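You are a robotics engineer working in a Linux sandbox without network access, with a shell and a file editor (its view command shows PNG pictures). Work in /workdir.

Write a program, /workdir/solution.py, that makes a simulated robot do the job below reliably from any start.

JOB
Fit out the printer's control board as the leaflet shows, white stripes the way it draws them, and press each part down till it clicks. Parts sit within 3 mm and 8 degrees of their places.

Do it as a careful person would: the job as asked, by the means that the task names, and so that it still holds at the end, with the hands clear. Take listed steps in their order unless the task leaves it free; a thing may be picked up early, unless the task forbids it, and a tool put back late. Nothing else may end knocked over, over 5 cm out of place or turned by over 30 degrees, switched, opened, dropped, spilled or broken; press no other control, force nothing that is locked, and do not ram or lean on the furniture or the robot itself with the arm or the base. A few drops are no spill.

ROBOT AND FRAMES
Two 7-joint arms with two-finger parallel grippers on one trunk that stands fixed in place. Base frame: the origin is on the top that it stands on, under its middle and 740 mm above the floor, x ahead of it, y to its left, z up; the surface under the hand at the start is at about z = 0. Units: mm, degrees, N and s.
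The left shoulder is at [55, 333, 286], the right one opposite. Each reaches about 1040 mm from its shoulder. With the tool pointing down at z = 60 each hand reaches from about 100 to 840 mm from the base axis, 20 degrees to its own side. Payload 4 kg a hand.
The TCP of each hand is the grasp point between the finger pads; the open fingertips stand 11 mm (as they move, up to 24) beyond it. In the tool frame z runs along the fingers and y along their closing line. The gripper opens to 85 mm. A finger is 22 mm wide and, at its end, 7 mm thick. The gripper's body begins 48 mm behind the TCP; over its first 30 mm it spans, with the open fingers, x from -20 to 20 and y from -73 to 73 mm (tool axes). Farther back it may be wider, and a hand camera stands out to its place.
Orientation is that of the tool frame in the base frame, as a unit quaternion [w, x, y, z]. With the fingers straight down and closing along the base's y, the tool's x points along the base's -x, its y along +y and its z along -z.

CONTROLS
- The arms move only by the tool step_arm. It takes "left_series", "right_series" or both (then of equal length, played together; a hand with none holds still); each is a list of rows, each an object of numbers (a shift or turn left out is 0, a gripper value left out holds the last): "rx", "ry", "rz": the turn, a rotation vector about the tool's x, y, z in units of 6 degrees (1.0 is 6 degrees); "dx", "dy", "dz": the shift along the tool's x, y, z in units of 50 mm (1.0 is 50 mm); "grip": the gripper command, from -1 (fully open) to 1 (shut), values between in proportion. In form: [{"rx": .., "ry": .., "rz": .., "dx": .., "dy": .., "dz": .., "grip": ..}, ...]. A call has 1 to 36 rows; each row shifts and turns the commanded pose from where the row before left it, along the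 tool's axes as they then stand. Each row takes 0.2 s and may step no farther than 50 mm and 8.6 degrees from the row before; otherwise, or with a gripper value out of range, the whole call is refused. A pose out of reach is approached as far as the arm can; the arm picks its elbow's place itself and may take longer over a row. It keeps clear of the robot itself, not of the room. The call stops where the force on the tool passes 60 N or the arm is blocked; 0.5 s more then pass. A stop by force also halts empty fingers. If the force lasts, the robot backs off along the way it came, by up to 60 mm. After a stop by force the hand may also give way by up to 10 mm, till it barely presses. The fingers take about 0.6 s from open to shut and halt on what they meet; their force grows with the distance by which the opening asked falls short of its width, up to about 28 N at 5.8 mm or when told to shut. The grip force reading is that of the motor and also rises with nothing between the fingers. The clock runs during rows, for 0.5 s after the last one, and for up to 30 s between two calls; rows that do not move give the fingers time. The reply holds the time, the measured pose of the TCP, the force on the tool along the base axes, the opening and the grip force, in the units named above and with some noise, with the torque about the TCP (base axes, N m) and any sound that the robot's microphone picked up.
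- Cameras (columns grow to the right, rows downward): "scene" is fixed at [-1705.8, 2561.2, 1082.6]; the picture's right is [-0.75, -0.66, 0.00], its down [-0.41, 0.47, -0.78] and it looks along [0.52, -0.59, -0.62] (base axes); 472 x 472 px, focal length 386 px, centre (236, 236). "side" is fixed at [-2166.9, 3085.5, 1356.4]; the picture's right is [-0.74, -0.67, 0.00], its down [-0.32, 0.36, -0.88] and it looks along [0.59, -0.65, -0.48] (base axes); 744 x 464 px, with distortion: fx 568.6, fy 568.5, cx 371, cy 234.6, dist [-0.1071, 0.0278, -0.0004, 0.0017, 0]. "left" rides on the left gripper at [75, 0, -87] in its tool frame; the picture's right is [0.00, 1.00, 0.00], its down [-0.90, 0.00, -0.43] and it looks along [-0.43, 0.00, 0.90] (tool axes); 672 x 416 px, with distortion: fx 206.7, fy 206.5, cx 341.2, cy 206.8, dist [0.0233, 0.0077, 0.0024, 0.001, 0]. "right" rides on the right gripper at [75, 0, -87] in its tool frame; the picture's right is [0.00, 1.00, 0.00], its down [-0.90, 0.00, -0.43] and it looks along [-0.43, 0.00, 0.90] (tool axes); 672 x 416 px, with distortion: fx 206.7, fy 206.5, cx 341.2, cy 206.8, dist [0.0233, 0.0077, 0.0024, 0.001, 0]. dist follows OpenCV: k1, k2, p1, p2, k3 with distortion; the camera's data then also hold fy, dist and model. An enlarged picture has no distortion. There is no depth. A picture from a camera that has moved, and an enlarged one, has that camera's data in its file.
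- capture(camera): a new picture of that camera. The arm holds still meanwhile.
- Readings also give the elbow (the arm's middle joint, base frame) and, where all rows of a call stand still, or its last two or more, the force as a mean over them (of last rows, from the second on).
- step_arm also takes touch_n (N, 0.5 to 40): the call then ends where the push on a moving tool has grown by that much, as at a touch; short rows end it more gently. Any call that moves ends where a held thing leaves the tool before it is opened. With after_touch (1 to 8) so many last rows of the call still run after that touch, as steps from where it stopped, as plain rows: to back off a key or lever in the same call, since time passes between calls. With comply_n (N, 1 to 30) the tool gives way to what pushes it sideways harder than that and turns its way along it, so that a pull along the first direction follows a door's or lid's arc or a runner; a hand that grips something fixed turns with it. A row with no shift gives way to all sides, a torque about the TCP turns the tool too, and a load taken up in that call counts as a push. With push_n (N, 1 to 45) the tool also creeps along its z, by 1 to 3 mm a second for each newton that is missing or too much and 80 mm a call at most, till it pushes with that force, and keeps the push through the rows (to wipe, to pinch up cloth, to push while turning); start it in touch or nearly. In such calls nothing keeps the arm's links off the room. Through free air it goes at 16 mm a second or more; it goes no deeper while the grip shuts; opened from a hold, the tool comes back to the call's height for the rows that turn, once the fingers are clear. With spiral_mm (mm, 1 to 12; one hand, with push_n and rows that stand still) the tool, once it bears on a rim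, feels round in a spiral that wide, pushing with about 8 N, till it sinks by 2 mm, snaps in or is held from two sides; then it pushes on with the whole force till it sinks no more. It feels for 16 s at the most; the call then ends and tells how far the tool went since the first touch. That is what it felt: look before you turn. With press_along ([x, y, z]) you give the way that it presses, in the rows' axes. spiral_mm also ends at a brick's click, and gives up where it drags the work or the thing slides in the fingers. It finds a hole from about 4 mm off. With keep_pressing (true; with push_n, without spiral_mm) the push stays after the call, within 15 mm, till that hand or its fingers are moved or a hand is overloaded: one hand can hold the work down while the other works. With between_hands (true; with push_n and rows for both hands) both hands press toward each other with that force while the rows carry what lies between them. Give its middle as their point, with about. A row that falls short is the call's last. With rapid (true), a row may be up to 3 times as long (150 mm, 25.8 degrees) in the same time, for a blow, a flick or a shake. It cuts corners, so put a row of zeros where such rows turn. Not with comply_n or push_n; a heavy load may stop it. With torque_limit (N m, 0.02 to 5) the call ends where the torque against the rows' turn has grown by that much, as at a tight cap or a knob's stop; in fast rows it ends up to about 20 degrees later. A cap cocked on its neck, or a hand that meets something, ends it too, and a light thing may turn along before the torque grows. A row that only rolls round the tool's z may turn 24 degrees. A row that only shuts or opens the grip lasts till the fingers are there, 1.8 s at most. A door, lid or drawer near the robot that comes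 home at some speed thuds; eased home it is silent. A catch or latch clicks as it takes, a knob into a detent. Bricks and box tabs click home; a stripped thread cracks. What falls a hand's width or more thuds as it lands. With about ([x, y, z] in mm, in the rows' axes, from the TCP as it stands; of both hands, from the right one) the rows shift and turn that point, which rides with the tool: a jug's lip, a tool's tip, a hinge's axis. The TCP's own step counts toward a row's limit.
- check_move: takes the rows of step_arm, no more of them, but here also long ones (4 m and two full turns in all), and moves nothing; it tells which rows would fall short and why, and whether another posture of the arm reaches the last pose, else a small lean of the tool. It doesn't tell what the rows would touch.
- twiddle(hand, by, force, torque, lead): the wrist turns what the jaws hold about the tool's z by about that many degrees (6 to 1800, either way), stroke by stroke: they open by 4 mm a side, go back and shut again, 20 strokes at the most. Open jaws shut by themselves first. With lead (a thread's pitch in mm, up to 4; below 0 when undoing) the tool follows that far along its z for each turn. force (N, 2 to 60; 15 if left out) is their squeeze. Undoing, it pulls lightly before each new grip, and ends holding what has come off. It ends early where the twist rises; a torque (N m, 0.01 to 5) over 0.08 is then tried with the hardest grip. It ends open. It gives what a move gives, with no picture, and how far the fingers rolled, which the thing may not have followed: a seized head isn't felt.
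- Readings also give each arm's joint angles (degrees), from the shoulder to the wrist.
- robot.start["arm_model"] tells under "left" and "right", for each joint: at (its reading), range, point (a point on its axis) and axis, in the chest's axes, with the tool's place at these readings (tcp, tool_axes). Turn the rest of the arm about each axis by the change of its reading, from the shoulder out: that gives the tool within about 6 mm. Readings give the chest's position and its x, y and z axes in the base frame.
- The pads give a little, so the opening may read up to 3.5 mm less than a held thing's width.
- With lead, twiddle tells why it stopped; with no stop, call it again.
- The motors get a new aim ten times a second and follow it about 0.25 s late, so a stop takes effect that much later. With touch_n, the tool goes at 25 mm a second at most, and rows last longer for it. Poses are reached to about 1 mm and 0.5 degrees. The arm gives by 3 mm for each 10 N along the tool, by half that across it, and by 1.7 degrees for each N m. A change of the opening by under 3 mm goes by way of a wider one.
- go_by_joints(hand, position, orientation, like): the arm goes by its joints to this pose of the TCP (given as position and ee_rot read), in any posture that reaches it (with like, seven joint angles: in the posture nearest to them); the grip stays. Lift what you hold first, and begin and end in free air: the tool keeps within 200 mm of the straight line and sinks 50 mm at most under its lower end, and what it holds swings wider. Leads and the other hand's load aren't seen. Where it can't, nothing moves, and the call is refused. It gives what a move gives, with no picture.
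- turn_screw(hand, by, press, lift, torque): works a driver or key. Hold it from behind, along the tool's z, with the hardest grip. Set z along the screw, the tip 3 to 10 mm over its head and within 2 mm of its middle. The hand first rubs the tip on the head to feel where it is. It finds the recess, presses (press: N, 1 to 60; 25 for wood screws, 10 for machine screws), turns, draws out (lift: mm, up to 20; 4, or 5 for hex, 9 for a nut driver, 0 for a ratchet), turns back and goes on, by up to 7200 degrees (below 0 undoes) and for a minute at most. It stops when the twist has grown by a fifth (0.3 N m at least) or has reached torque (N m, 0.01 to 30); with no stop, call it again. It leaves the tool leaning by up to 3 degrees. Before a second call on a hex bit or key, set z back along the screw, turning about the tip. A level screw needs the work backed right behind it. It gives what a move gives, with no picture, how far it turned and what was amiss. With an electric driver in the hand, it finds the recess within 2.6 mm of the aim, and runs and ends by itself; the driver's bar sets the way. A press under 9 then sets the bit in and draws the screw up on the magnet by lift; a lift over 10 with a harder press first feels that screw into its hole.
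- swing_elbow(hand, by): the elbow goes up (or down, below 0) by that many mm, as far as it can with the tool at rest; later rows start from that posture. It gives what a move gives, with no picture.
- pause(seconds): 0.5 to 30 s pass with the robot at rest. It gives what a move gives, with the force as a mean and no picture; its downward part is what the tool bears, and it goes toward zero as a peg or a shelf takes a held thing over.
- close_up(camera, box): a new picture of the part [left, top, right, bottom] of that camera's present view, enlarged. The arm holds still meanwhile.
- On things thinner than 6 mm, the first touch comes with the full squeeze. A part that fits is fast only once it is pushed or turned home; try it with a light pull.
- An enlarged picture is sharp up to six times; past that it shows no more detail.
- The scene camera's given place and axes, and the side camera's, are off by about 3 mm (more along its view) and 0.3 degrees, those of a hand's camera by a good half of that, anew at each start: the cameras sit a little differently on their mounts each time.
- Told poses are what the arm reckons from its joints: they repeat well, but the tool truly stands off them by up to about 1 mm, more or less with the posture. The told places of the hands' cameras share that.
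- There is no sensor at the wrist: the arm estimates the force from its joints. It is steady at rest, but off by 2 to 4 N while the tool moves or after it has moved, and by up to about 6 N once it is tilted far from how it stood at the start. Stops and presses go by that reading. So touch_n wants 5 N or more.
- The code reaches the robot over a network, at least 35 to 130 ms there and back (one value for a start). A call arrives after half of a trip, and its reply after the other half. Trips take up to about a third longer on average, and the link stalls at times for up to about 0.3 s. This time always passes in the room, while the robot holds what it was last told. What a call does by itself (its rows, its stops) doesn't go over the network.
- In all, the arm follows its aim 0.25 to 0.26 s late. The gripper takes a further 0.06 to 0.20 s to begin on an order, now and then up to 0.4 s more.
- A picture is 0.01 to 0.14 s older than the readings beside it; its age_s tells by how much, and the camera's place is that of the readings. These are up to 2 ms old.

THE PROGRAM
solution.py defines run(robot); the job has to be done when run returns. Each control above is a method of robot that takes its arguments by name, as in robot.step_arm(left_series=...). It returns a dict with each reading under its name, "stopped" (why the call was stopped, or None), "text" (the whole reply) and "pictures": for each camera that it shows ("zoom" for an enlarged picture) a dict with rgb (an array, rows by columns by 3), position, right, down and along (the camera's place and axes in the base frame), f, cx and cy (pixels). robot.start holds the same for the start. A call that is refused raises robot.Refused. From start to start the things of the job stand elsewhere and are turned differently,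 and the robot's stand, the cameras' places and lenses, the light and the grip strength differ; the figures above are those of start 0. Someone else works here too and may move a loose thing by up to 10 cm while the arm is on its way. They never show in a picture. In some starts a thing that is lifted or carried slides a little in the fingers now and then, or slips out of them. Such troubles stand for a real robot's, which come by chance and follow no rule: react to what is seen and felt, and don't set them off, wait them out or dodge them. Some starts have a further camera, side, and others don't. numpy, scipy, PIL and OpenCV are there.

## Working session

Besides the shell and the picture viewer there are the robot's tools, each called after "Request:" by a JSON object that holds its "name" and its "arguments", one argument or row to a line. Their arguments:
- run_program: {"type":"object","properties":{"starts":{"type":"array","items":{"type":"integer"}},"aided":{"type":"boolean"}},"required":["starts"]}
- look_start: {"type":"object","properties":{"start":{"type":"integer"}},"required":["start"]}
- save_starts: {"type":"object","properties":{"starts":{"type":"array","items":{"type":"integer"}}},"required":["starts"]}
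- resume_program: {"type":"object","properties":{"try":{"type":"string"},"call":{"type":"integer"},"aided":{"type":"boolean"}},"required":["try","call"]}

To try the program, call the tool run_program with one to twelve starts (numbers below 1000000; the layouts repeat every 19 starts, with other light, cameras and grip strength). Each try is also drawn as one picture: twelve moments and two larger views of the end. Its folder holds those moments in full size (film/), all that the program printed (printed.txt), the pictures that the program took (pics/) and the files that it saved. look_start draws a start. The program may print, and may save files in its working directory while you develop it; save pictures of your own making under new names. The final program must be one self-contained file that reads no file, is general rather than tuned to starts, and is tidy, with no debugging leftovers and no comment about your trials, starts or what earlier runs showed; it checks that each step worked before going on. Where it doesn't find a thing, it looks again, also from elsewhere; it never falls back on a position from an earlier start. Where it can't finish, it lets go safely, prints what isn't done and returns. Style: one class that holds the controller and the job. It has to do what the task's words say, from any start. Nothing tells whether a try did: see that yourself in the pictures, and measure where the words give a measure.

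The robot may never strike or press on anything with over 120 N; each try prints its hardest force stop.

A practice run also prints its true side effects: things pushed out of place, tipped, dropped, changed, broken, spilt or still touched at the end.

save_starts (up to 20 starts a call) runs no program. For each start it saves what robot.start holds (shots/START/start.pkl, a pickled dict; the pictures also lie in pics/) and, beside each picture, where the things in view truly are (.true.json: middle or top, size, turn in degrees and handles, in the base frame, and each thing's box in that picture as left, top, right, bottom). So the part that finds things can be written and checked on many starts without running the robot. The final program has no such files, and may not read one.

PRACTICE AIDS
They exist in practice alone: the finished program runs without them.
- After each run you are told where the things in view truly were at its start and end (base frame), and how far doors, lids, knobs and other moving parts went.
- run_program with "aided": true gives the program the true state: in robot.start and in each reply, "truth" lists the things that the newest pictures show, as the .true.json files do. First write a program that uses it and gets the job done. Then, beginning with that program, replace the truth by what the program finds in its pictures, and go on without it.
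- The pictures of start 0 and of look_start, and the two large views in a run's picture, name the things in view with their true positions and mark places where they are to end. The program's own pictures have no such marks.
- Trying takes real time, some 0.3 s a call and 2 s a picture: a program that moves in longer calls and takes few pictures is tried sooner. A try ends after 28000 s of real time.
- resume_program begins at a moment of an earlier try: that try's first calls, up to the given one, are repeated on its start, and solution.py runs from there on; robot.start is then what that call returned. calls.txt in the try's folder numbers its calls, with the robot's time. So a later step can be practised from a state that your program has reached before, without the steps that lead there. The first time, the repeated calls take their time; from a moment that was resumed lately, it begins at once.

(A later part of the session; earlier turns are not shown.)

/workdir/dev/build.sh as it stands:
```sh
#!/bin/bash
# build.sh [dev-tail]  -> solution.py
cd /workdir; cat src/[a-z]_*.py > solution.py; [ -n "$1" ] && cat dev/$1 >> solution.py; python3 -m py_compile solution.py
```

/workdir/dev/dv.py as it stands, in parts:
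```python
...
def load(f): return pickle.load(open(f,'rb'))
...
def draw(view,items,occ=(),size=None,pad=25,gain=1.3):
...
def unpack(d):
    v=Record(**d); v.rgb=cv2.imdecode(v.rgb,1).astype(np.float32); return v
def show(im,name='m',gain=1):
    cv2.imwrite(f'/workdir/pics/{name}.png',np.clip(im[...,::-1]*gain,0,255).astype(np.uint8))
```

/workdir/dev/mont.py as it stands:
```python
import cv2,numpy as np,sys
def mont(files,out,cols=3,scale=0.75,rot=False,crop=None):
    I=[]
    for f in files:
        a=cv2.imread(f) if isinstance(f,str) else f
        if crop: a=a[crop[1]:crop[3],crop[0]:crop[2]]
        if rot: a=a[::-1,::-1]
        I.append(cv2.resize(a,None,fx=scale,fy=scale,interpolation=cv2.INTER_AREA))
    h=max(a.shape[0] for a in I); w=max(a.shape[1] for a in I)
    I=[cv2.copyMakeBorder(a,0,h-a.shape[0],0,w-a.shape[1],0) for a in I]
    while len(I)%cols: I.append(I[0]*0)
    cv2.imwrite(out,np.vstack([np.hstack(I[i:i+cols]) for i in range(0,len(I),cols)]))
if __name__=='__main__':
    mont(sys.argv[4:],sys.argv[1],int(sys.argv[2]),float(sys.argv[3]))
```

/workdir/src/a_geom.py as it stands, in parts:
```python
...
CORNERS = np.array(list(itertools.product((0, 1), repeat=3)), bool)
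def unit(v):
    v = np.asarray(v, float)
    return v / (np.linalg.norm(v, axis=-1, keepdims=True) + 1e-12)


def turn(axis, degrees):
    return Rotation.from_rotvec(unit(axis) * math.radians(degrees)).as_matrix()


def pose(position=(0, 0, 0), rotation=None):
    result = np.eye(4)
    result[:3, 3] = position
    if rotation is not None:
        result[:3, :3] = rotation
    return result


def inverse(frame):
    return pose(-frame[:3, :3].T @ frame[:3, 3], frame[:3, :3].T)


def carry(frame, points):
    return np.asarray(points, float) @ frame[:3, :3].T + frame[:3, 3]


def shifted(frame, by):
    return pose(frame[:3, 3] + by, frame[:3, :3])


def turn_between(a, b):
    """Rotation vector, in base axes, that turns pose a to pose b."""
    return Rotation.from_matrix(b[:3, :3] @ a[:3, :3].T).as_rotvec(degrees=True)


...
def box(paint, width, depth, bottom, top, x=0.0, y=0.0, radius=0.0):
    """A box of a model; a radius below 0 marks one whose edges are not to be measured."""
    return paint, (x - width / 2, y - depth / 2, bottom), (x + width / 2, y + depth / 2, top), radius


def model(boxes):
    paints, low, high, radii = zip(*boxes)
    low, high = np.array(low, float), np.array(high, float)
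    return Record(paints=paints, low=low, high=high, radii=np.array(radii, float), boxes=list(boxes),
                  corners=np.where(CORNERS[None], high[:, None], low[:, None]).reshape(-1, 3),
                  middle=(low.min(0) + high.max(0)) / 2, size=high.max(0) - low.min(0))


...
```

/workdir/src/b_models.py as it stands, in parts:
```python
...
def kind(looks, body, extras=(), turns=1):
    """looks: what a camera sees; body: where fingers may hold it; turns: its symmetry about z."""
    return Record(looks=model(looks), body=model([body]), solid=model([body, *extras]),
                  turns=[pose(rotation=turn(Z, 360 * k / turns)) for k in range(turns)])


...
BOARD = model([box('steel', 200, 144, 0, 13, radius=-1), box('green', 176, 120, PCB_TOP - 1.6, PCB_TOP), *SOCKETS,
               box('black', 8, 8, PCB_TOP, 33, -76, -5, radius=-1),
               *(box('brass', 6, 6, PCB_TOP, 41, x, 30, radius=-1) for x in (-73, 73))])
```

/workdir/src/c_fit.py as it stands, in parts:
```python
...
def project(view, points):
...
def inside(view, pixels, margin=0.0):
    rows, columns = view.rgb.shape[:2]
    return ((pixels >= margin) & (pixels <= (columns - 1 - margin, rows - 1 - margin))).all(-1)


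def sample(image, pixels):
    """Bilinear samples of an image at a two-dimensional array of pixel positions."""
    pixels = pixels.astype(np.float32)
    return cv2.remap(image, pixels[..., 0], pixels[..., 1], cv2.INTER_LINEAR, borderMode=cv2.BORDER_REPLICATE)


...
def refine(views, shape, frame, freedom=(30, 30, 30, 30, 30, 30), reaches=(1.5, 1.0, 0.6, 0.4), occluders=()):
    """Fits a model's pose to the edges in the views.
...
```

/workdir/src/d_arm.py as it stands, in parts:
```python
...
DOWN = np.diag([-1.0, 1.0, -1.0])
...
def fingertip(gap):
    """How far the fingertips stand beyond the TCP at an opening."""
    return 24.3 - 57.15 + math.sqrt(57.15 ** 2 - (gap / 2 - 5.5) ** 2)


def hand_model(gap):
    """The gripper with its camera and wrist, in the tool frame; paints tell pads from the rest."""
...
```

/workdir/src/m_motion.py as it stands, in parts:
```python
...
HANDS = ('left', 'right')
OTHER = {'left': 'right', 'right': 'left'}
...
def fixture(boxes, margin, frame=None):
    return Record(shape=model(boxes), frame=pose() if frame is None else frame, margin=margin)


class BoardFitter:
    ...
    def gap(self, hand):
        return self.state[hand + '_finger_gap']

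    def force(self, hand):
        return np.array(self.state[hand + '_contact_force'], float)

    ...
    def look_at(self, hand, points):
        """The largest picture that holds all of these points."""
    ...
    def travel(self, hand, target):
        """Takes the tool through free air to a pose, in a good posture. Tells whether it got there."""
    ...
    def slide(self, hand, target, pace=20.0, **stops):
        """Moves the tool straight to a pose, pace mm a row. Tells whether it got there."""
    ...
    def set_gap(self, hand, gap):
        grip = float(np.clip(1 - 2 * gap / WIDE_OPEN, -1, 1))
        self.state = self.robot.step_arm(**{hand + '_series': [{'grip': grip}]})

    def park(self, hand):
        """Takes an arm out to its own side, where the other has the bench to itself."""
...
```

View /workdir/pics/m.png

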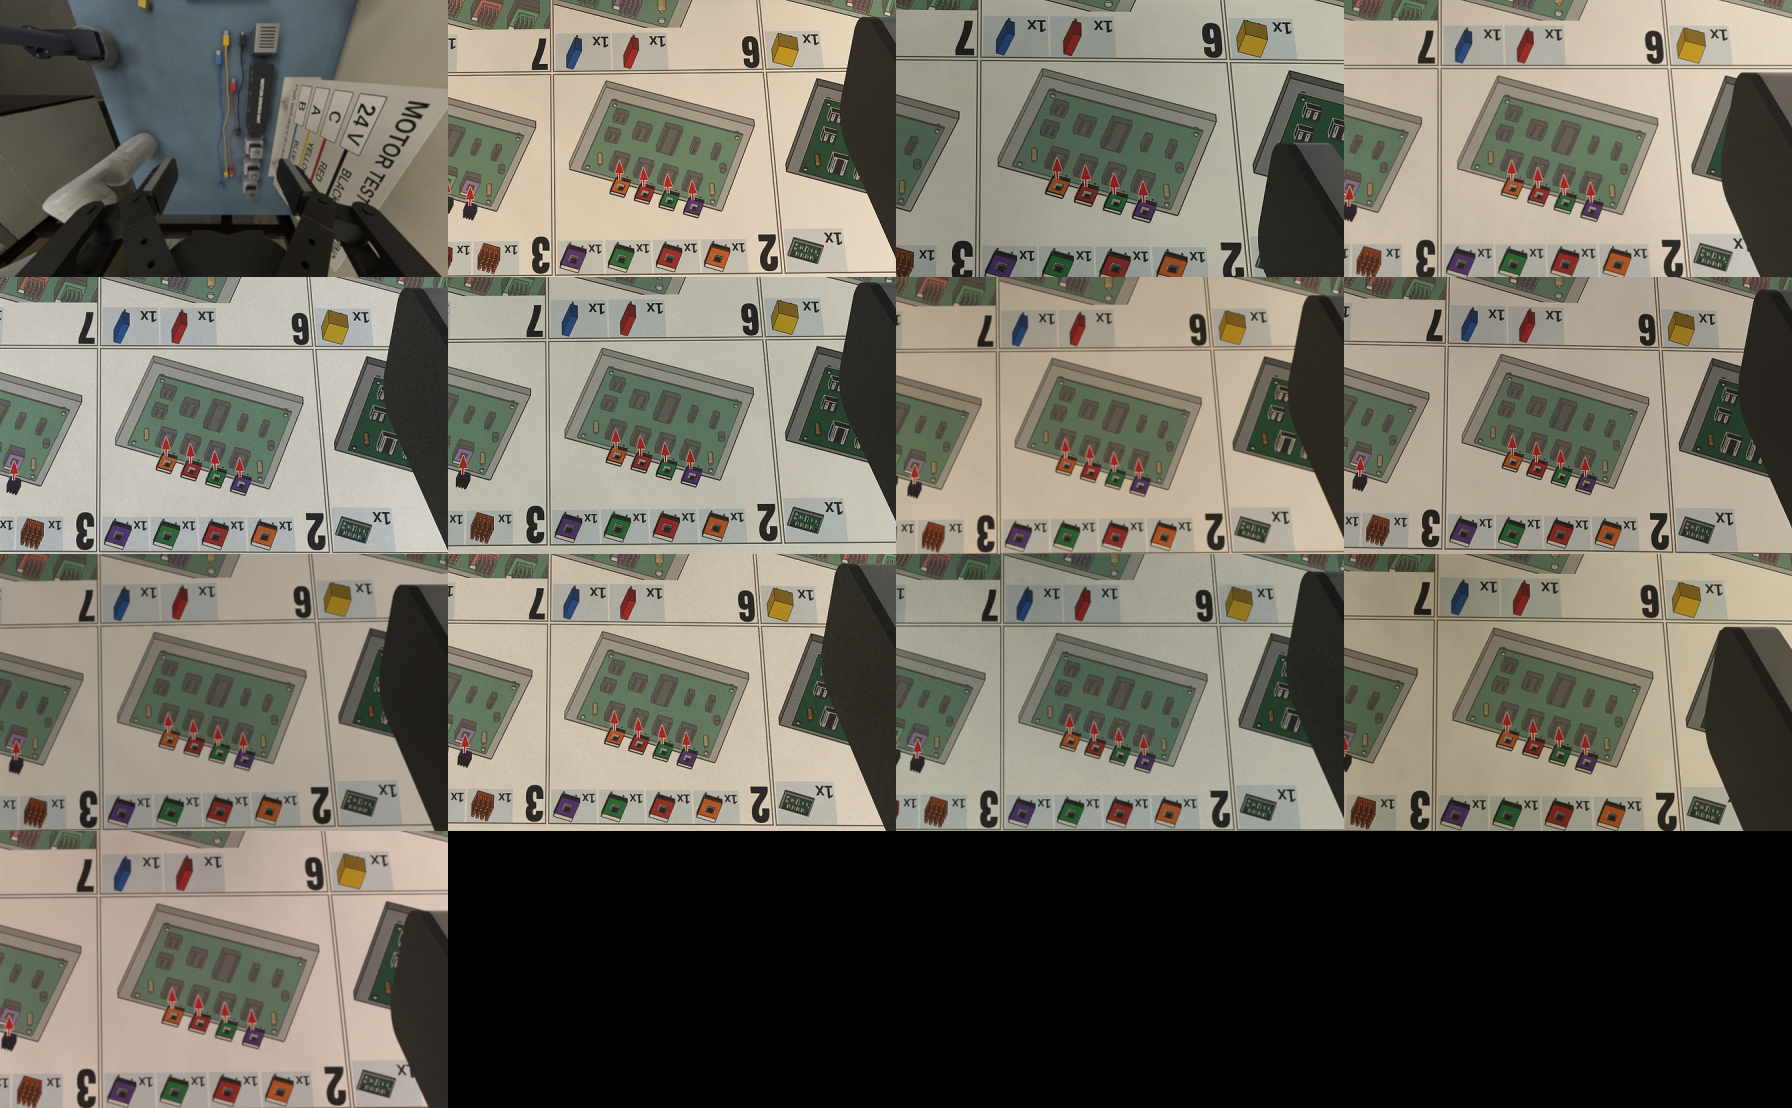

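```bash
cd /workdir; cat > /tmp/a.py <<'E'
exec(open('/workdir/dev/dv.py').read())
fs=sorted(glob.glob('runs/01[01]_start*/survey.pkl'))
rows=[]
for f in (fs[0],fs[5]):
    d=load(f); L=[unpack(v) for v in d['views'] if v['tag']=='finger']
    for h in (0,3):
        ims=[]
        for v in L[h:h+3]:
            im=255*(v.rgb/255)**.6
            m=hand_model(v.gap); tip=fingertip(v.gap)
            for s in (-1,1):
                for x in (-11,11):
                    for y in (0,7):
                        q=project(v,carry(v.tool,[(x,s*(v.gap/2+y),tip),(x,s*(v.gap/2+y),tip-37.5)]))
                        for a in q: cv2.circle(im,tuple(int(round(k)) for k in a),2,(255,255,0),-1)
            ims.append(im); print(v.gap,v.fx,v.cx,v.cy)
        rows.append(np.hstack(ims))
show(cv2.resize(np.vstack(rows[:3]),None,fx=.9,fy=.9,interpolation=cv2.INTER_AREA))
E
python3 /tmp/a.py | cut -c1-420
```

```text
85.3 1229.5 896.0 11.6
85.3 1231.0 -221.5 11.6
29.6 1053.2 336.6 9.0
85.3 1229.5 896.0 11.6
85.3 1231.0 -221.5 11.6
30.4 1053.2 336.6 9.0
85.1 1229.5 896.0 11.6
85.1 1231.0 -221.5 11.6
29.7 1053.2 336.6 9.0
85.1 1229.5 896.0 11.6
85.1 1231.0 -221.5 11.6
30.0 1053.2 336.6 9.0
```

View /workdir/pics/m.png

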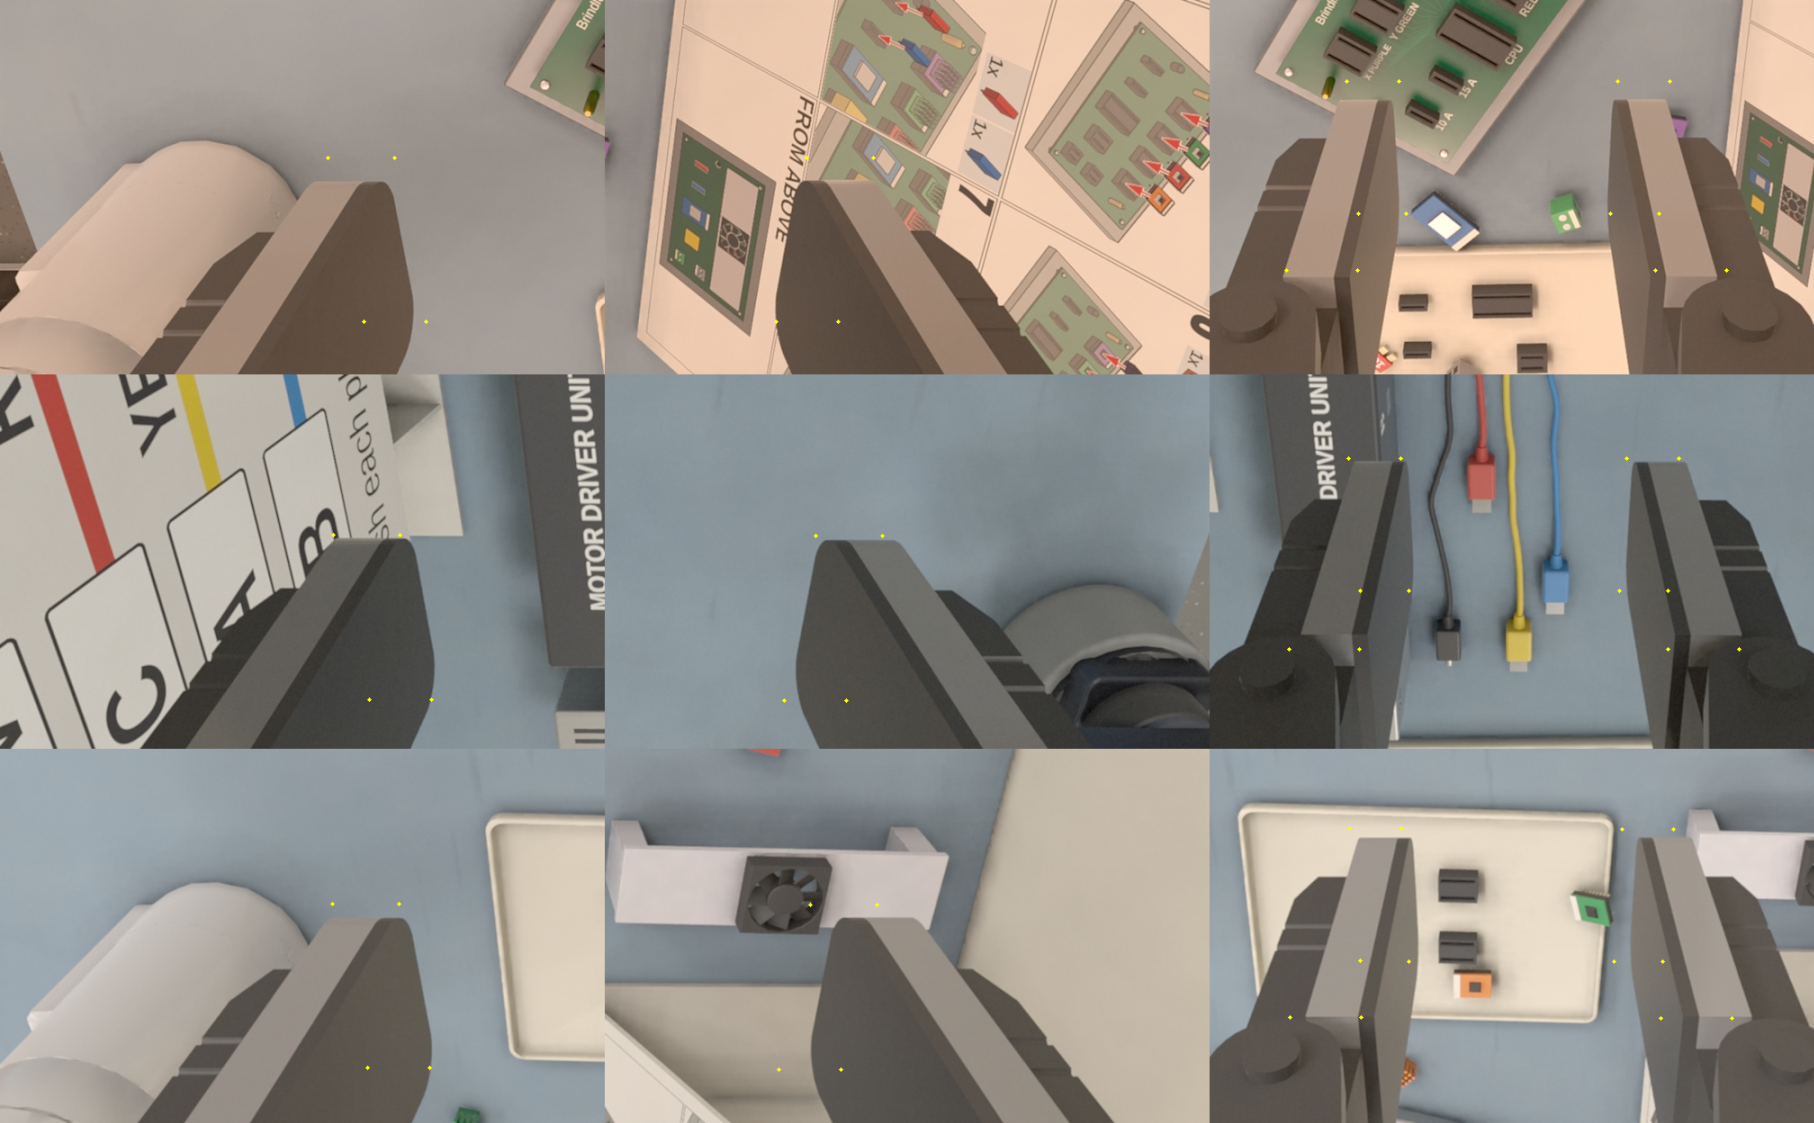

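```bash
cd /workdir && cat > /tmp/a.py <<'E'
exec(open('/workdir/dev/dv.py').read())
fs=sorted(glob.glob('runs/01[01]_start*/survey.pkl'))
def pads(gap,th=7.4,drop=1.9,dg=0):
    tip=fingertip(gap); B=[]
    for s in (-1,1):
        y=s*((gap+dg)/2+th/2)
        B+=[box('pad',22,th,tip-37.5,tip-drop,y=y),box('pad',14,th,tip-drop,tip,y=y)]
    return model(B)
out=[];ims=[]
for f in fs:
    d=load(f); L=[unpack(v) for v in d['views'] if v['tag']=='finger']
    for h in (0,3):
        V=L[h:h+3]
        for v in V: v.pose=inverse(v.tool)@v.pose
        m=pads(85.2)
        F,s=refine(V[:2],m,pose(),(2,2,2,.2,.2,.2),(4,3,2,1,.6,.4))
        F2,s2=refine(V[2:],pads(30),F,(2,2,2,.02,.02,.02),(1.5,1,.6,.4))
        out.append([*carry(F,(0,0,10))-(0,0,10),*turn_between(pose(),F),s,*(F2[:3,3]-F[:3,3]),s2]); print(np.array(out[-1]))
        if len(ims)<2: ims.append(np.hstack([draw(V[0],[(m,F)],gain=2)[200:,400:1100],draw(V[1],[(m,F)],gain=2)[200:,250:950],draw(V[2],[(pads(30),F)],gain=2)[100:732,:600]]))
out=np.array(out); print(out.mean(0),out.std(0))
cv2.imwrite('pics/m.png',np.vstack(ims))
E
python3 /tmp/a.py | cut -c1-420
```

```text
[ 2.01 -0.7  -0.54  0.12  0.01 -0.05  0.49 -2.1  -0.04  1.17  0.48]
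[ 0.24  0.8   0.81 -0.07 -0.04  0.02  0.77  0.64 -0.02 -1.27  0.47]
[-0.17  1.09 -3.42 -0.02 -0.02  0.12  0.79 -0.28  0.22  0.29  0.49]
[-1.39  0.02 -0.21 -0.74 -0.01  0.8   0.59 -1.1   0.22 -1.09  0.51]
[-0.46  0.67 -1.34  0.04  0.   -0.18  0.79 -1.36 -0.11  2.17  0.56]
[-0.17  0.28  3.1  -0.35 -0.03  0.39  0.61 -1.27  0.11 -0.03  0.57]
[-0.32 -1.24  1.55  0.11 -0.1  -0.06  0.81  0.66  0.09 -1.34  0.49]
[-2.37  0.15  1.49  0.07 -0.08 -0.11  0.81 -1.22  0.04  1.69  0.6 ]
[ 0.62 -1.45 -2.29  0.09 -0.05 -0.11  0.81  0.86  0.05 -1.67  0.44]
[ 0.2  -0.97 -1.   -0.03 -0.08 -0.01  0.81  0.22  0.2  -0.93  0.51]
[ 1.09  1.8  -2.18 -0.01 -0.02 -0.14  0.78 -1.56  0.04  2.58  0.61]
[ 0.02 -1.29 -0.09 -0.09 -0.03  0.08  0.79 -0.82 -0.09  1.16  0.56]
[ 0.31 -0.08 -0.24 -0.05 -0.08 -0.07  0.77  0.4  -0.15 -1.02  0.43]
[-0.21  0.73  0.91  0.18  0.01 -0.05  0.81  0.23  0.2  -0.69  0.47]
[ 2.55  1.14  0.38  0.32 -0.01 -0.29  0.38 -0.25  0.31 -2.48  0.53]
[-1.35 -0.07 -1.49 -0.45 -0.02  0.52  0.59 -0.05  0.01 -1.9   0.57]
[-3.25 -0.39  0.34 -0.05 -0.02  0.01  0.82  0.16 -0.19 -0.47  0.49]
[-0.2  -0.12 -1.43 -0.31 -0.03  0.37  0.66 -0.69 -0.06 -0.1   0.53]
[ 1.23 -0.69 -2.49  0.06 -0.01 -0.06  0.51 -3.55  0.03  2.22  0.68]
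[-1.31 -1.75 -1.32  0.01 -0.06 -0.08  0.82  0.8   0.07 -1.57  0.44]
[-0.75 -2.68 -1.57  0.1  -0.02 -0.05  0.79 -1.38 -0.02  2.24  0.52]
[-1.4  -0.27  2.76  0.11 -0.01 -0.07  0.8   1.   -0.01 -1.93  0.45]
[-2.11 -1.45  1.01 -0.03 -0.04  0.05  0.82 -1.49  0.03  2.32  0.66]
[-2.16  0.58  0.23  0.   -0.04  0.06  0.83 -1.01 -0.03  1.38  0.66]
[-2.07 -3.12  0.71  0.07 -0.04 -0.08  0.71  0.66  0.24 -1.47  0.47]
[-2.41 -2.04  1.61 -0.11 -0.06  0.06  0.82  0.29  0.22 -0.78  0.54]
[-0.04 -1.34 -0.96 -0.04 -0.   -0.03  0.8  -1.47 -0.04  2.26  0.57]
[-1.1   0.07 -0.17  0.02 -0.04 -0.07  0.84  0.33  0.21 -0.88  0.54]
[ 0.29 -1.64  4.44  0.07 -0.01 -0.06  0.49 -1.37 -0.04  0.77  0.55]
[-3.03  0.53  1.49  0.03 -0.07 -0.08  0.83 -1.02 -0.1   1.38  0.59]
[-0.86 -0.58 -0.54  0.07 -0.06  0.02  0.8  -1.39  0.12  2.17  0.63]
[-1.88 -1.78  2.24 -0.02 -0.05 -0.03  0.77  0.88  0.08 -1.73  0.47]
[ 0.33  0.87  1.33  0.05  0.   -0.08  0.79  0.59 -0.06 -1.17  0.48]
[-2.88  0.07  2.42 -0.4  -0.02  0.38  0.7  -1.86 -0.05  1.68  0.66]
[-0.32 -1.39  0.8  -0.06 -0.06  0.01  0.78 -1.22 -0.04  1.88  0.72]
[-1.65 -1.09 -0.73 -0.1  -0.01  0.08  0.81  0.95  0.   -1.66  0.58]
[ 0.33 -0.22  0.26  0.01  0.01  0.03  0.82 -0.29  0.19  0.4   0.5 ]
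[-1.83  2.68  1.23 -0.09 -0.07  0.02  0.76  1.01 -0.05 -2.1   0.46]
[-0.7  -0.39  0.19 -0.04 -0.03  0.03  0.74 -0.45  0.04  0.04  0.54] [1.34 1.2  1.66 0.19 0.03 0.2  0.11 1.07 0.12 1.57 0.07]
```

View /workdir/pics/m.png

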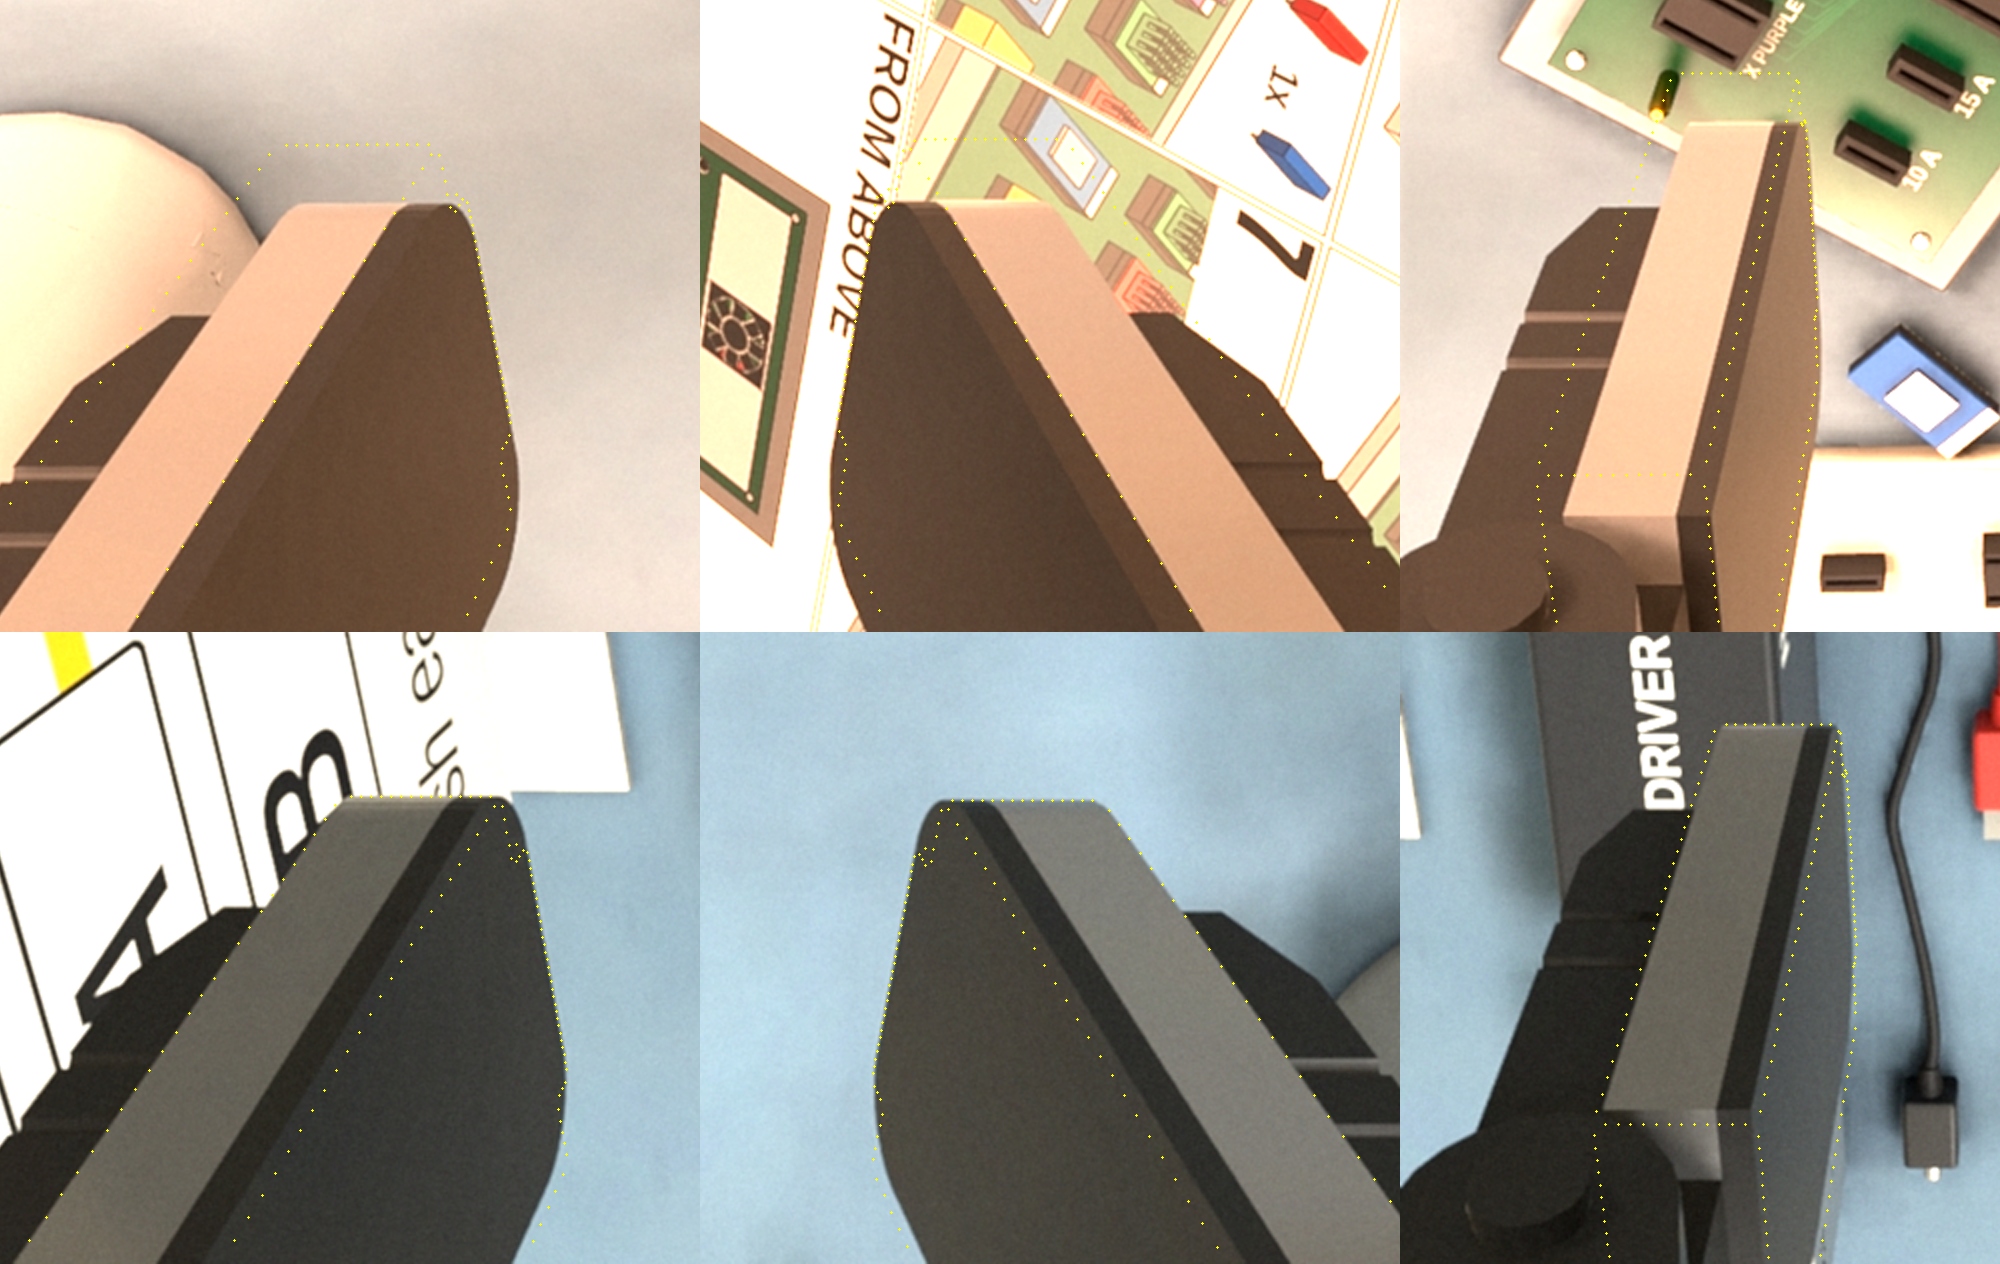

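```bash
cd /workdir && cat > /tmp/a.py <<'E'
exec(open('/workdir/dev/dv.py').read())
fs=sorted(glob.glob('runs/01[01]_start*/survey.pkl'))
def line_support(view, lines, blur):
    """How strong the picture's edge is along each line; lines is an array (..., 2, 3) of end points."""
    ends = project(view, lines).reshape(-1, 2, 2)
    spots = ends[:, :1] + np.linspace(0, 1, 8)[:, None] * (ends[:, 1:] - ends[:, :1])
    normal = blur * unit((ends[:, 1:] - ends[:, :1])[..., ::-1] * (1, -1))
    image = cv2.GaussianBlur(view.rgb, (0, 0), blur)
    step = (sample(image, spots + normal) - sample(image, spots - normal)) * inside(view, spots)[..., None]
    return np.sqrt(np.linalg.norm(step.mean(1), axis=1)).reshape(lines.shape[:-2])
def padlines(side,th=7.3,drop=2.0,seam=2.,g=85.2):
    tip=fingertip(g); h=g/2
    L=np.array([[(11,h+1,tip-drop),(11,h+th-1,tip-drop)],[(-6,h,tip),(6,h,tip)],[(11,h+th,tip-7),(11,h+th,tip-23)],[(11,h+seam,tip-7),(11,h+seam,tip-23)]])
    return L*(1,side,1)
def calib(V,**k):
    best=np.zeros(3)
    for step in (.8,.25,.06):
        T=best+step*np.array(list(itertools.product(range(-7,8),repeat=3)))
        sc=sum(line_support(v,padlines(s,**k)+T[:,None,None],max(1,5*step)).sum(1) for v,s in zip(V,(-1,1)))
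        best=T[sc.argmax()]
    return best,sc.max()
D=[]
for f in fs:
    d=load(f); L=[unpack(v) for v in d['views'] if v['tag']=='finger']
    for h in (0,3):
        V=L[h:h+3]
        for v in V: v.pose=inverse(v.tool)@v.pose
        D.append(V)
K=dict(th=7.3,drop=2.0,seam=2.)
for it in range(3):
    R=[calib(V,**K) for V in D]; T=np.array([r[0] for r in R]); print(K,T.mean(0),T.std(0),np.mean([r[1] for r in R]))
    for key,vals in (('th',np.arange(6.5,8.2,.05)),('seam',np.arange(1,3,.05))):
        sc=[sum(line_support(v,padlines(s,**{**K,key:x})+t,1).sum() for V,t in zip(D[:12],T) for v,s in zip(V,(-1,1))) for x in vals]
        K[key]=round(float(vals[np.argmax(sc)]),2)
print(np.c_[T,[r[1] for r in R]])
ims=[]
for V,t in list(zip(D,T))[:12]:
    row=[]
    for v,s in zip(V,(-1,1)):
        im=255*(v.rgb/255)**.6
        for a,b in project(v,padlines(s,**K)+t): cv2.line(im,tuple(int(round(k)) for k in a),tuple(int(round(k)) for k in b),(255,255,0),1)
        row.append(im[130:,230:530] if s<0 else im[130:,140:440])
    ims.append(np.hstack(row))
show(np.vstack([np.hstack(ims[i:i+3]) for i in range(0,12,3)]))
E
python3 /tmp/a.py | cut -c1-420
```

```text
{'th': 7.3, 'drop': 2.0, 'seam': 2.0} [-0.84 -0.36  0.04] [1.16 1.22 1.66] 49.758034
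{'th': 7.25, 'drop': 2.0, 'seam': 2.15} [-0.9  -0.36  0.08] [1.15 1.23 1.66] 54.508076
{'th': 7.25, 'drop': 2.0, 'seam': 2.15} [-0.9  -0.36  0.08] [1.15 1.23 1.66] 54.508076
[[-1.1  -0.74 -0.5  54.04]
 [ 0.44  0.8   0.67 48.44]
 [ 0.    1.05 -3.45 59.28]
 [-2.34  0.25 -0.25 64.73]
 [-0.25  0.74 -1.36 52.78]
 [-0.61  0.42  3.01 50.01]
 [-0.06 -1.22  1.53 54.7 ]
 [-2.15  0.19  1.41 52.31]
 [ 0.8  -1.41 -2.4  54.44]
 [ 0.32 -0.93 -1.06 63.48]
 [ 1.29  1.85 -2.22 56.31]
 [ 0.19 -1.35 -0.25 45.64]
 [ 0.49 -0.06 -0.3  51.16]
 [ 0.    0.8   0.61 54.83]
 [-0.31  1.6  -0.68 49.65]
 [-1.97  0.12 -1.54 58.55]
 [-3.07 -0.38  0.31 55.63]
 [-0.42 -0.06 -1.48 57.42]
 [-0.55 -0.67 -2.59 50.24]
 [-1.11 -1.72 -1.36 46.7 ]
 [-0.55 -2.65 -1.66 50.3 ]
 [-1.23 -0.25  2.7  58.86]
 [-1.91 -1.47  0.99 53.35]
 [-1.97  0.55  0.12 62.22]
 [-1.85 -3.07  0.56 46.35]
 [-2.21 -2.03  1.54 60.67]
 [ 0.13 -1.35 -1.05 54.49]
 [-0.92  0.06 -0.31 56.92]
 [-2.46 -1.66  4.43 60.5 ]
 [-2.82  0.55  1.41 58.44]
 [-0.67 -0.55 -0.62 47.84]
 [-1.66 -1.79  2.1  52.52]
 [ 0.49  0.86  1.17 61.11]
 [-3.2   0.13  2.28 60.11]
 [-0.13 -1.41  0.74 46.05]
 [-1.48 -1.11 -0.8  49.84]
 [ 0.49 -0.25  0.19 55.14]
 [-1.66  2.65  1.16 56.24]]
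```

View /workdir/pics/m.png

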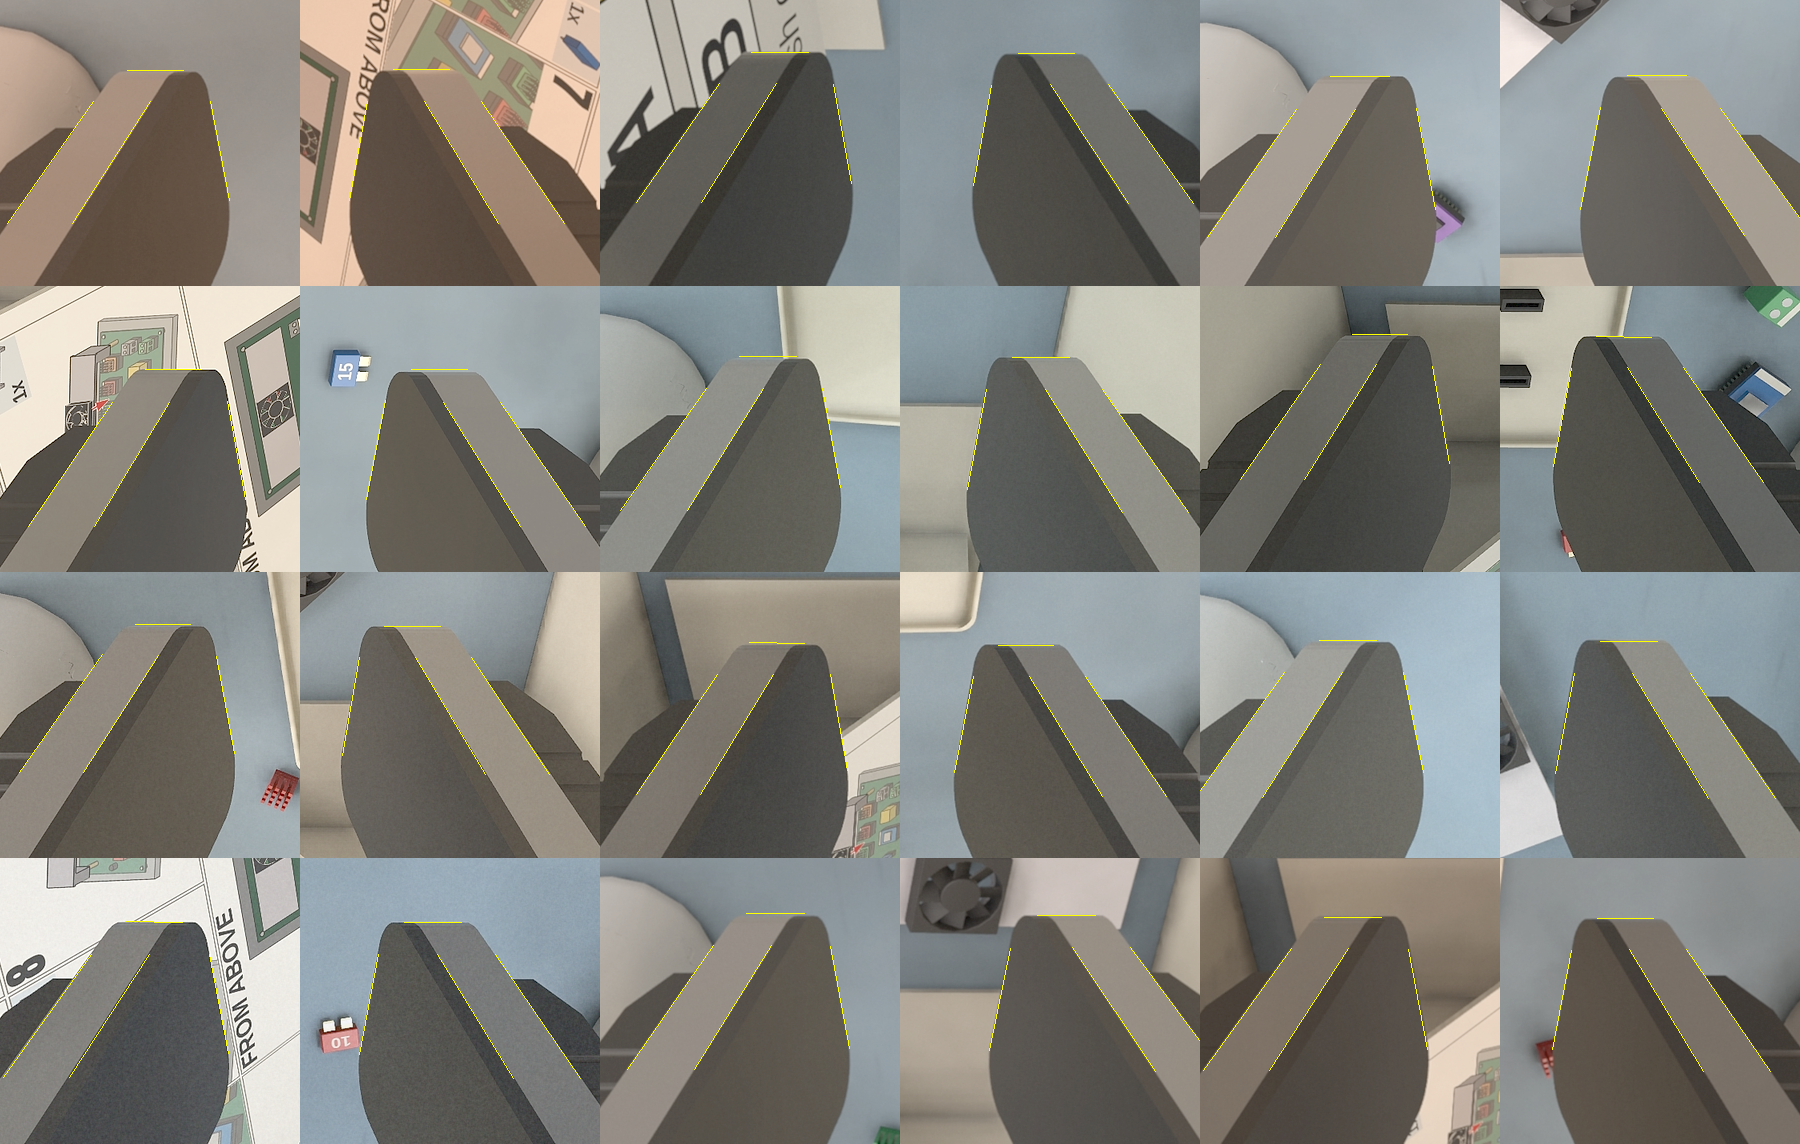

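```bash
cd /workdir && cat >> src/c_fit.py <<'E'


def line_support(view, lines, blur):
    """How strong the picture's edge is along each line; lines is an array (..., 2, 3) of end points."""
    ends = project(view, lines).reshape(-1, 2, 2)
    spots = ends[:, :1] + np.linspace(0, 1, 8)[:, None] * (ends[:, 1:] - ends[:, :1])
    normal = blur * unit((ends[:, 1:] - ends[:, :1])[..., ::-1] * (1, -1))
    image = cv2.GaussianBlur(view.rgb, (0, 0), blur)
    step = (sample(image, spots + normal) - sample(image, spots - normal)) * inside(view, spots)[..., None]
    return np.sqrt(np.linalg.norm(step.mean(1), axis=1)).reshape(lines.shape[:-2])
E
cat > src/n_sight.py <<'E'
    # -------------------------------------------------------------- looking

    def calibrate(self, hand):
        """Finds how the camera truly sits on its mount from where it sees the open finger pads."""
        half, tip, tool = 42.6, fingertip(85.2), self.tool(hand)
        edges = np.array([[(11, half + 1, tip - 2.1), (11, half + 6, tip - 2.1)], [(-6, half, tip), (6, half, tip)]]
                         + [[(11, half + y, tip - 7), (11, half + y, tip - 23)] for y in (2.15, 7.25)])
        pads = [edges * (1, side, 1) for side in (-1, 1)]
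        self.mount_error[hand] = pose()
        views = [self.look_at(hand, carry(tool, pad.mean((0, 1)) + 22 * (CORNERS - 0.5))) for pad in pads]
        offset = np.zeros(3)
        for step in (0.8, 0.25, 0.06):
            offsets = offset + step * np.array(list(itertools.product(range(-7, 8), repeat=3)))
            support = sum(line_support(view, carry(view.tool, pad + offsets[:, None, None]), max(1, 5 * step)).sum(1)
                          for view, pad in zip(views, pads))
            offset = offsets[support.argmax()]
        self.mount_error[hand] = pose(-offset)

E
cat > dev/t_lib.py <<'E'

import pickle,time
np.set_printoptions(precision=2,suppress=True,linewidth=170)
class Dev(BoardFitter):
    def __init__(s,robot):
        super().__init__(robot); s.out=[]; s.T={}; s.L=open('log.txt','w'); s.note(robot.start)
    def note(s,r):
        for t in r.get('truth',[]): s.T[t['name']]=t
    def log(s,*a): print(*a,file=s.L,flush=True)
    def st(s,hand,tag=''):
        r=s.state; s.log(tag,'t',r['time'],'p',s.tool(hand)[:3,3],'F',s.force(hand),'gap',s.gap(hand),r[hand+'_finger_force'],r['stopped'],{k:v for k,v in r.items() if not k.startswith(('left','right')) and k not in('text','pictures','truth','time','stopped')})
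    def zoom(s,hand,window):
        v=super().zoom(hand,window); d=dict(vars(v)); d['rgb']=cv2.imencode('.png',v.rgb.astype(np.uint8))[1]; d['tag']=getattr(s,'tag',''); s.out.append(d); v.rec=d; return v
    def save(s): pickle.dump(dict(views=s.out,truth=s.T),open('data.pkl','wb'))
    def begin(s,hand):
        cu=s.robot.close_up
        def cu2(**k):
            r=cu(**k); s.note(r); return r
        s.robot.close_up=cu2
        for h in HANDS:
            p=s.tool(h)[:3,3]; s.slide(h,pose((min(p[0],420),p[1],360),DOWN),40)
        s.park(OTHER[hand]); s.tag='finger'; s.calibrate(hand); s.log('mount',s.mount_error[hand][:3,3])
    def leaflet(s,x,y):
        del s.fixtures['unseen']
        s.fixtures['leaflet']=fixture([box('',200-k*22,430,0,44*(k+1),x+k*11,y) for k in range(6)],8)
        s.fixtures['wall']=fixture([box('',100,3000,0,900,790)],8)
    def part(s,name): return next(p for p in s.parts if p.name==name)
    def tpose(s,name,kind):
        t=s.T[name]; R=turn(Z,t['yaw']); return pose(np.array(t['centre'])-R@kind.looks.middle,R)
    def over(s,hand,point,yaw,height,lean=0):
        R=turn(Z,yaw)@DOWN@turn(Y,lean); return pose(np.array(point)-R@(20,0,height),R)
E
cat dev/t_lib.py > dev/t1.py; cat >> dev/t1.py <<'E'
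def run(robot):
    f=Dev(robot); h='left'
    try: body(f,h)
    finally: f.save()
def body(f,h):
    f.begin(h); f.leaflet(626,450)
    t=f.T['control board']; B=pose((*t['centre'][:2],0),turn(Z,t['yaw'])); f.tag='board'; V=[]
    for yaw,lean in ((0,0),(90,0),(180,0),(270,0),(90,30),(90,-30)):
        ok=f.travel(h,f.over(h,carry(B,(0,0,25)),yaw,130,lean)); f.st(h,f'view {ok}')
        V.append(f.look_at(h,carry(B,BOARD.corners[8:16])))
    B,s=refine(V,BOARD,B,reaches=(3,2,1.5,1,.6)); f.board=B; f.log('board',B,s)
    f.set_gap(h,0); f.st(h,'shut')
    f.travel(h,pose((230,330,45),turn(Z,0)@DOWN)); f.slide(h,pose((230,330,28),DOWN))
    for z in np.arange(27,20,-1.):
        f.slide(h,pose((230,330,z),DOWN)); f.st(h,f'touch {z}')
    f.slide(h,pose((230,330,60),DOWN))
    for name,axis in (('purple motor driver',0),('purple heat sink',0)):
        p=f.part(name); f.tag=name
        if name not in f.T: f.travel(h,pose((430,700,250),DOWN)); f.zoom(h,[100,0,572,290])
        P=f.tpose(name,p.kind); f.set_gap(h,40)
        # closing across x
        R=turn(Z,90)@DOWN; w=p.kind.body.size[0]
        G=pose((0,0,fingertip(w)+1),R)
        if (P@G)[0,0]>0: G=pose(rotation=turn(Z,180))@G
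        f.log('travel',f.travel(h,shifted(P@G,60*Z)))
        v=f.look_at(h,carry(P,p.kind.looks.middle+36*(CORNERS-.5)))
        P2,s=refine([v],p.kind.looks,P,(5,5,.3,.3,.3,5),(3,2,1,.6,.4)); f.log('fit',P2[:3,3]-P[:3,3],turn_between(P,P2),s); v.rec['fit']=P2
        P3,s=refine([v],p.kind.looks,P2); f.log('free fit',P3[:3,3]-P2[:3,3],turn_between(P2,P3),s)
        f.slide(h,shifted(P2@G,8*Z)); f.slide(h,P2@G,4); f.st(h,'at'); f.set_gap(h,0); f.st(h,'grip')
        hold=inverse(f.tool(h))@P2; f.slide(h,shifted(f.aim[h],70*Z)); f.st(h,'lift')
        S=B@p.seat; f.held[h]=(p,hold); f.log('travel',f.travel(h,shifted(S@inverse(hold),30*Z)))
        for dz in (30,12):
            if dz<30: f.slide(h,shifted(S@inverse(hold),dz*Z),6)
            v=f.look_at(h,carry(f.tool(h)@hold,p.kind.looks.middle+36*(CORNERS-.5))); occ=[(hand_model(f.gap(h)),v.tool)]
            Q,s=refine([v],p.kind.looks,v.tool@hold,(1,1,1,3,3,3),occluders=occ); v.rec['fit']=Q
            h2=inverse(v.tool)@Q; f.log('hold',h2[:3,3]-hold[:3,3],turn_between(hold,h2),s); hold=h2
            v=f.look_at(h,carry(S,80*(CORNERS-.5)*(1,1,0)))
            B2,s=refine([v],BOARD,B,(2,2,1,.2,.2,.5),occluders=occ+[(p.kind.looks,Q)]); v.rec['board']=B2
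            f.log('board',(B2@p.seat-B@p.seat)[:3,3],turn_between(B,B2),s); S=B2@p.seat
        for dz in (8,6,5,4,3,2,1.5,1,.5,0,-.5,-1,-2,-3,-4,-5):
            f.slide(h,shifted(S@inverse(hold),dz*Z),2); f.st(h,f'in {dz} {carry(inverse(S),(f.tool(h)@hold)[:3,3])}')
            if 'click' in f.state['text']: f.log(f.state['text'])
            if f.force(h)[2]>25: break
        v=f.look_at(h,carry(S,50*(CORNERS-.5))); f.log(f.T.get(name))
        f.set_gap(h,w+4); f.st(h,'open'); f.held[h]=None; f.slide(h,shifted(f.aim[h],40*Z),5); f.st(h,'up')
        v=f.look_at(h,carry(S,50*(CORNERS-.5))); f.log(f.T.get(name),S[:3,3])
E
dev/build.sh t1.py
```

```text
(no output)
```

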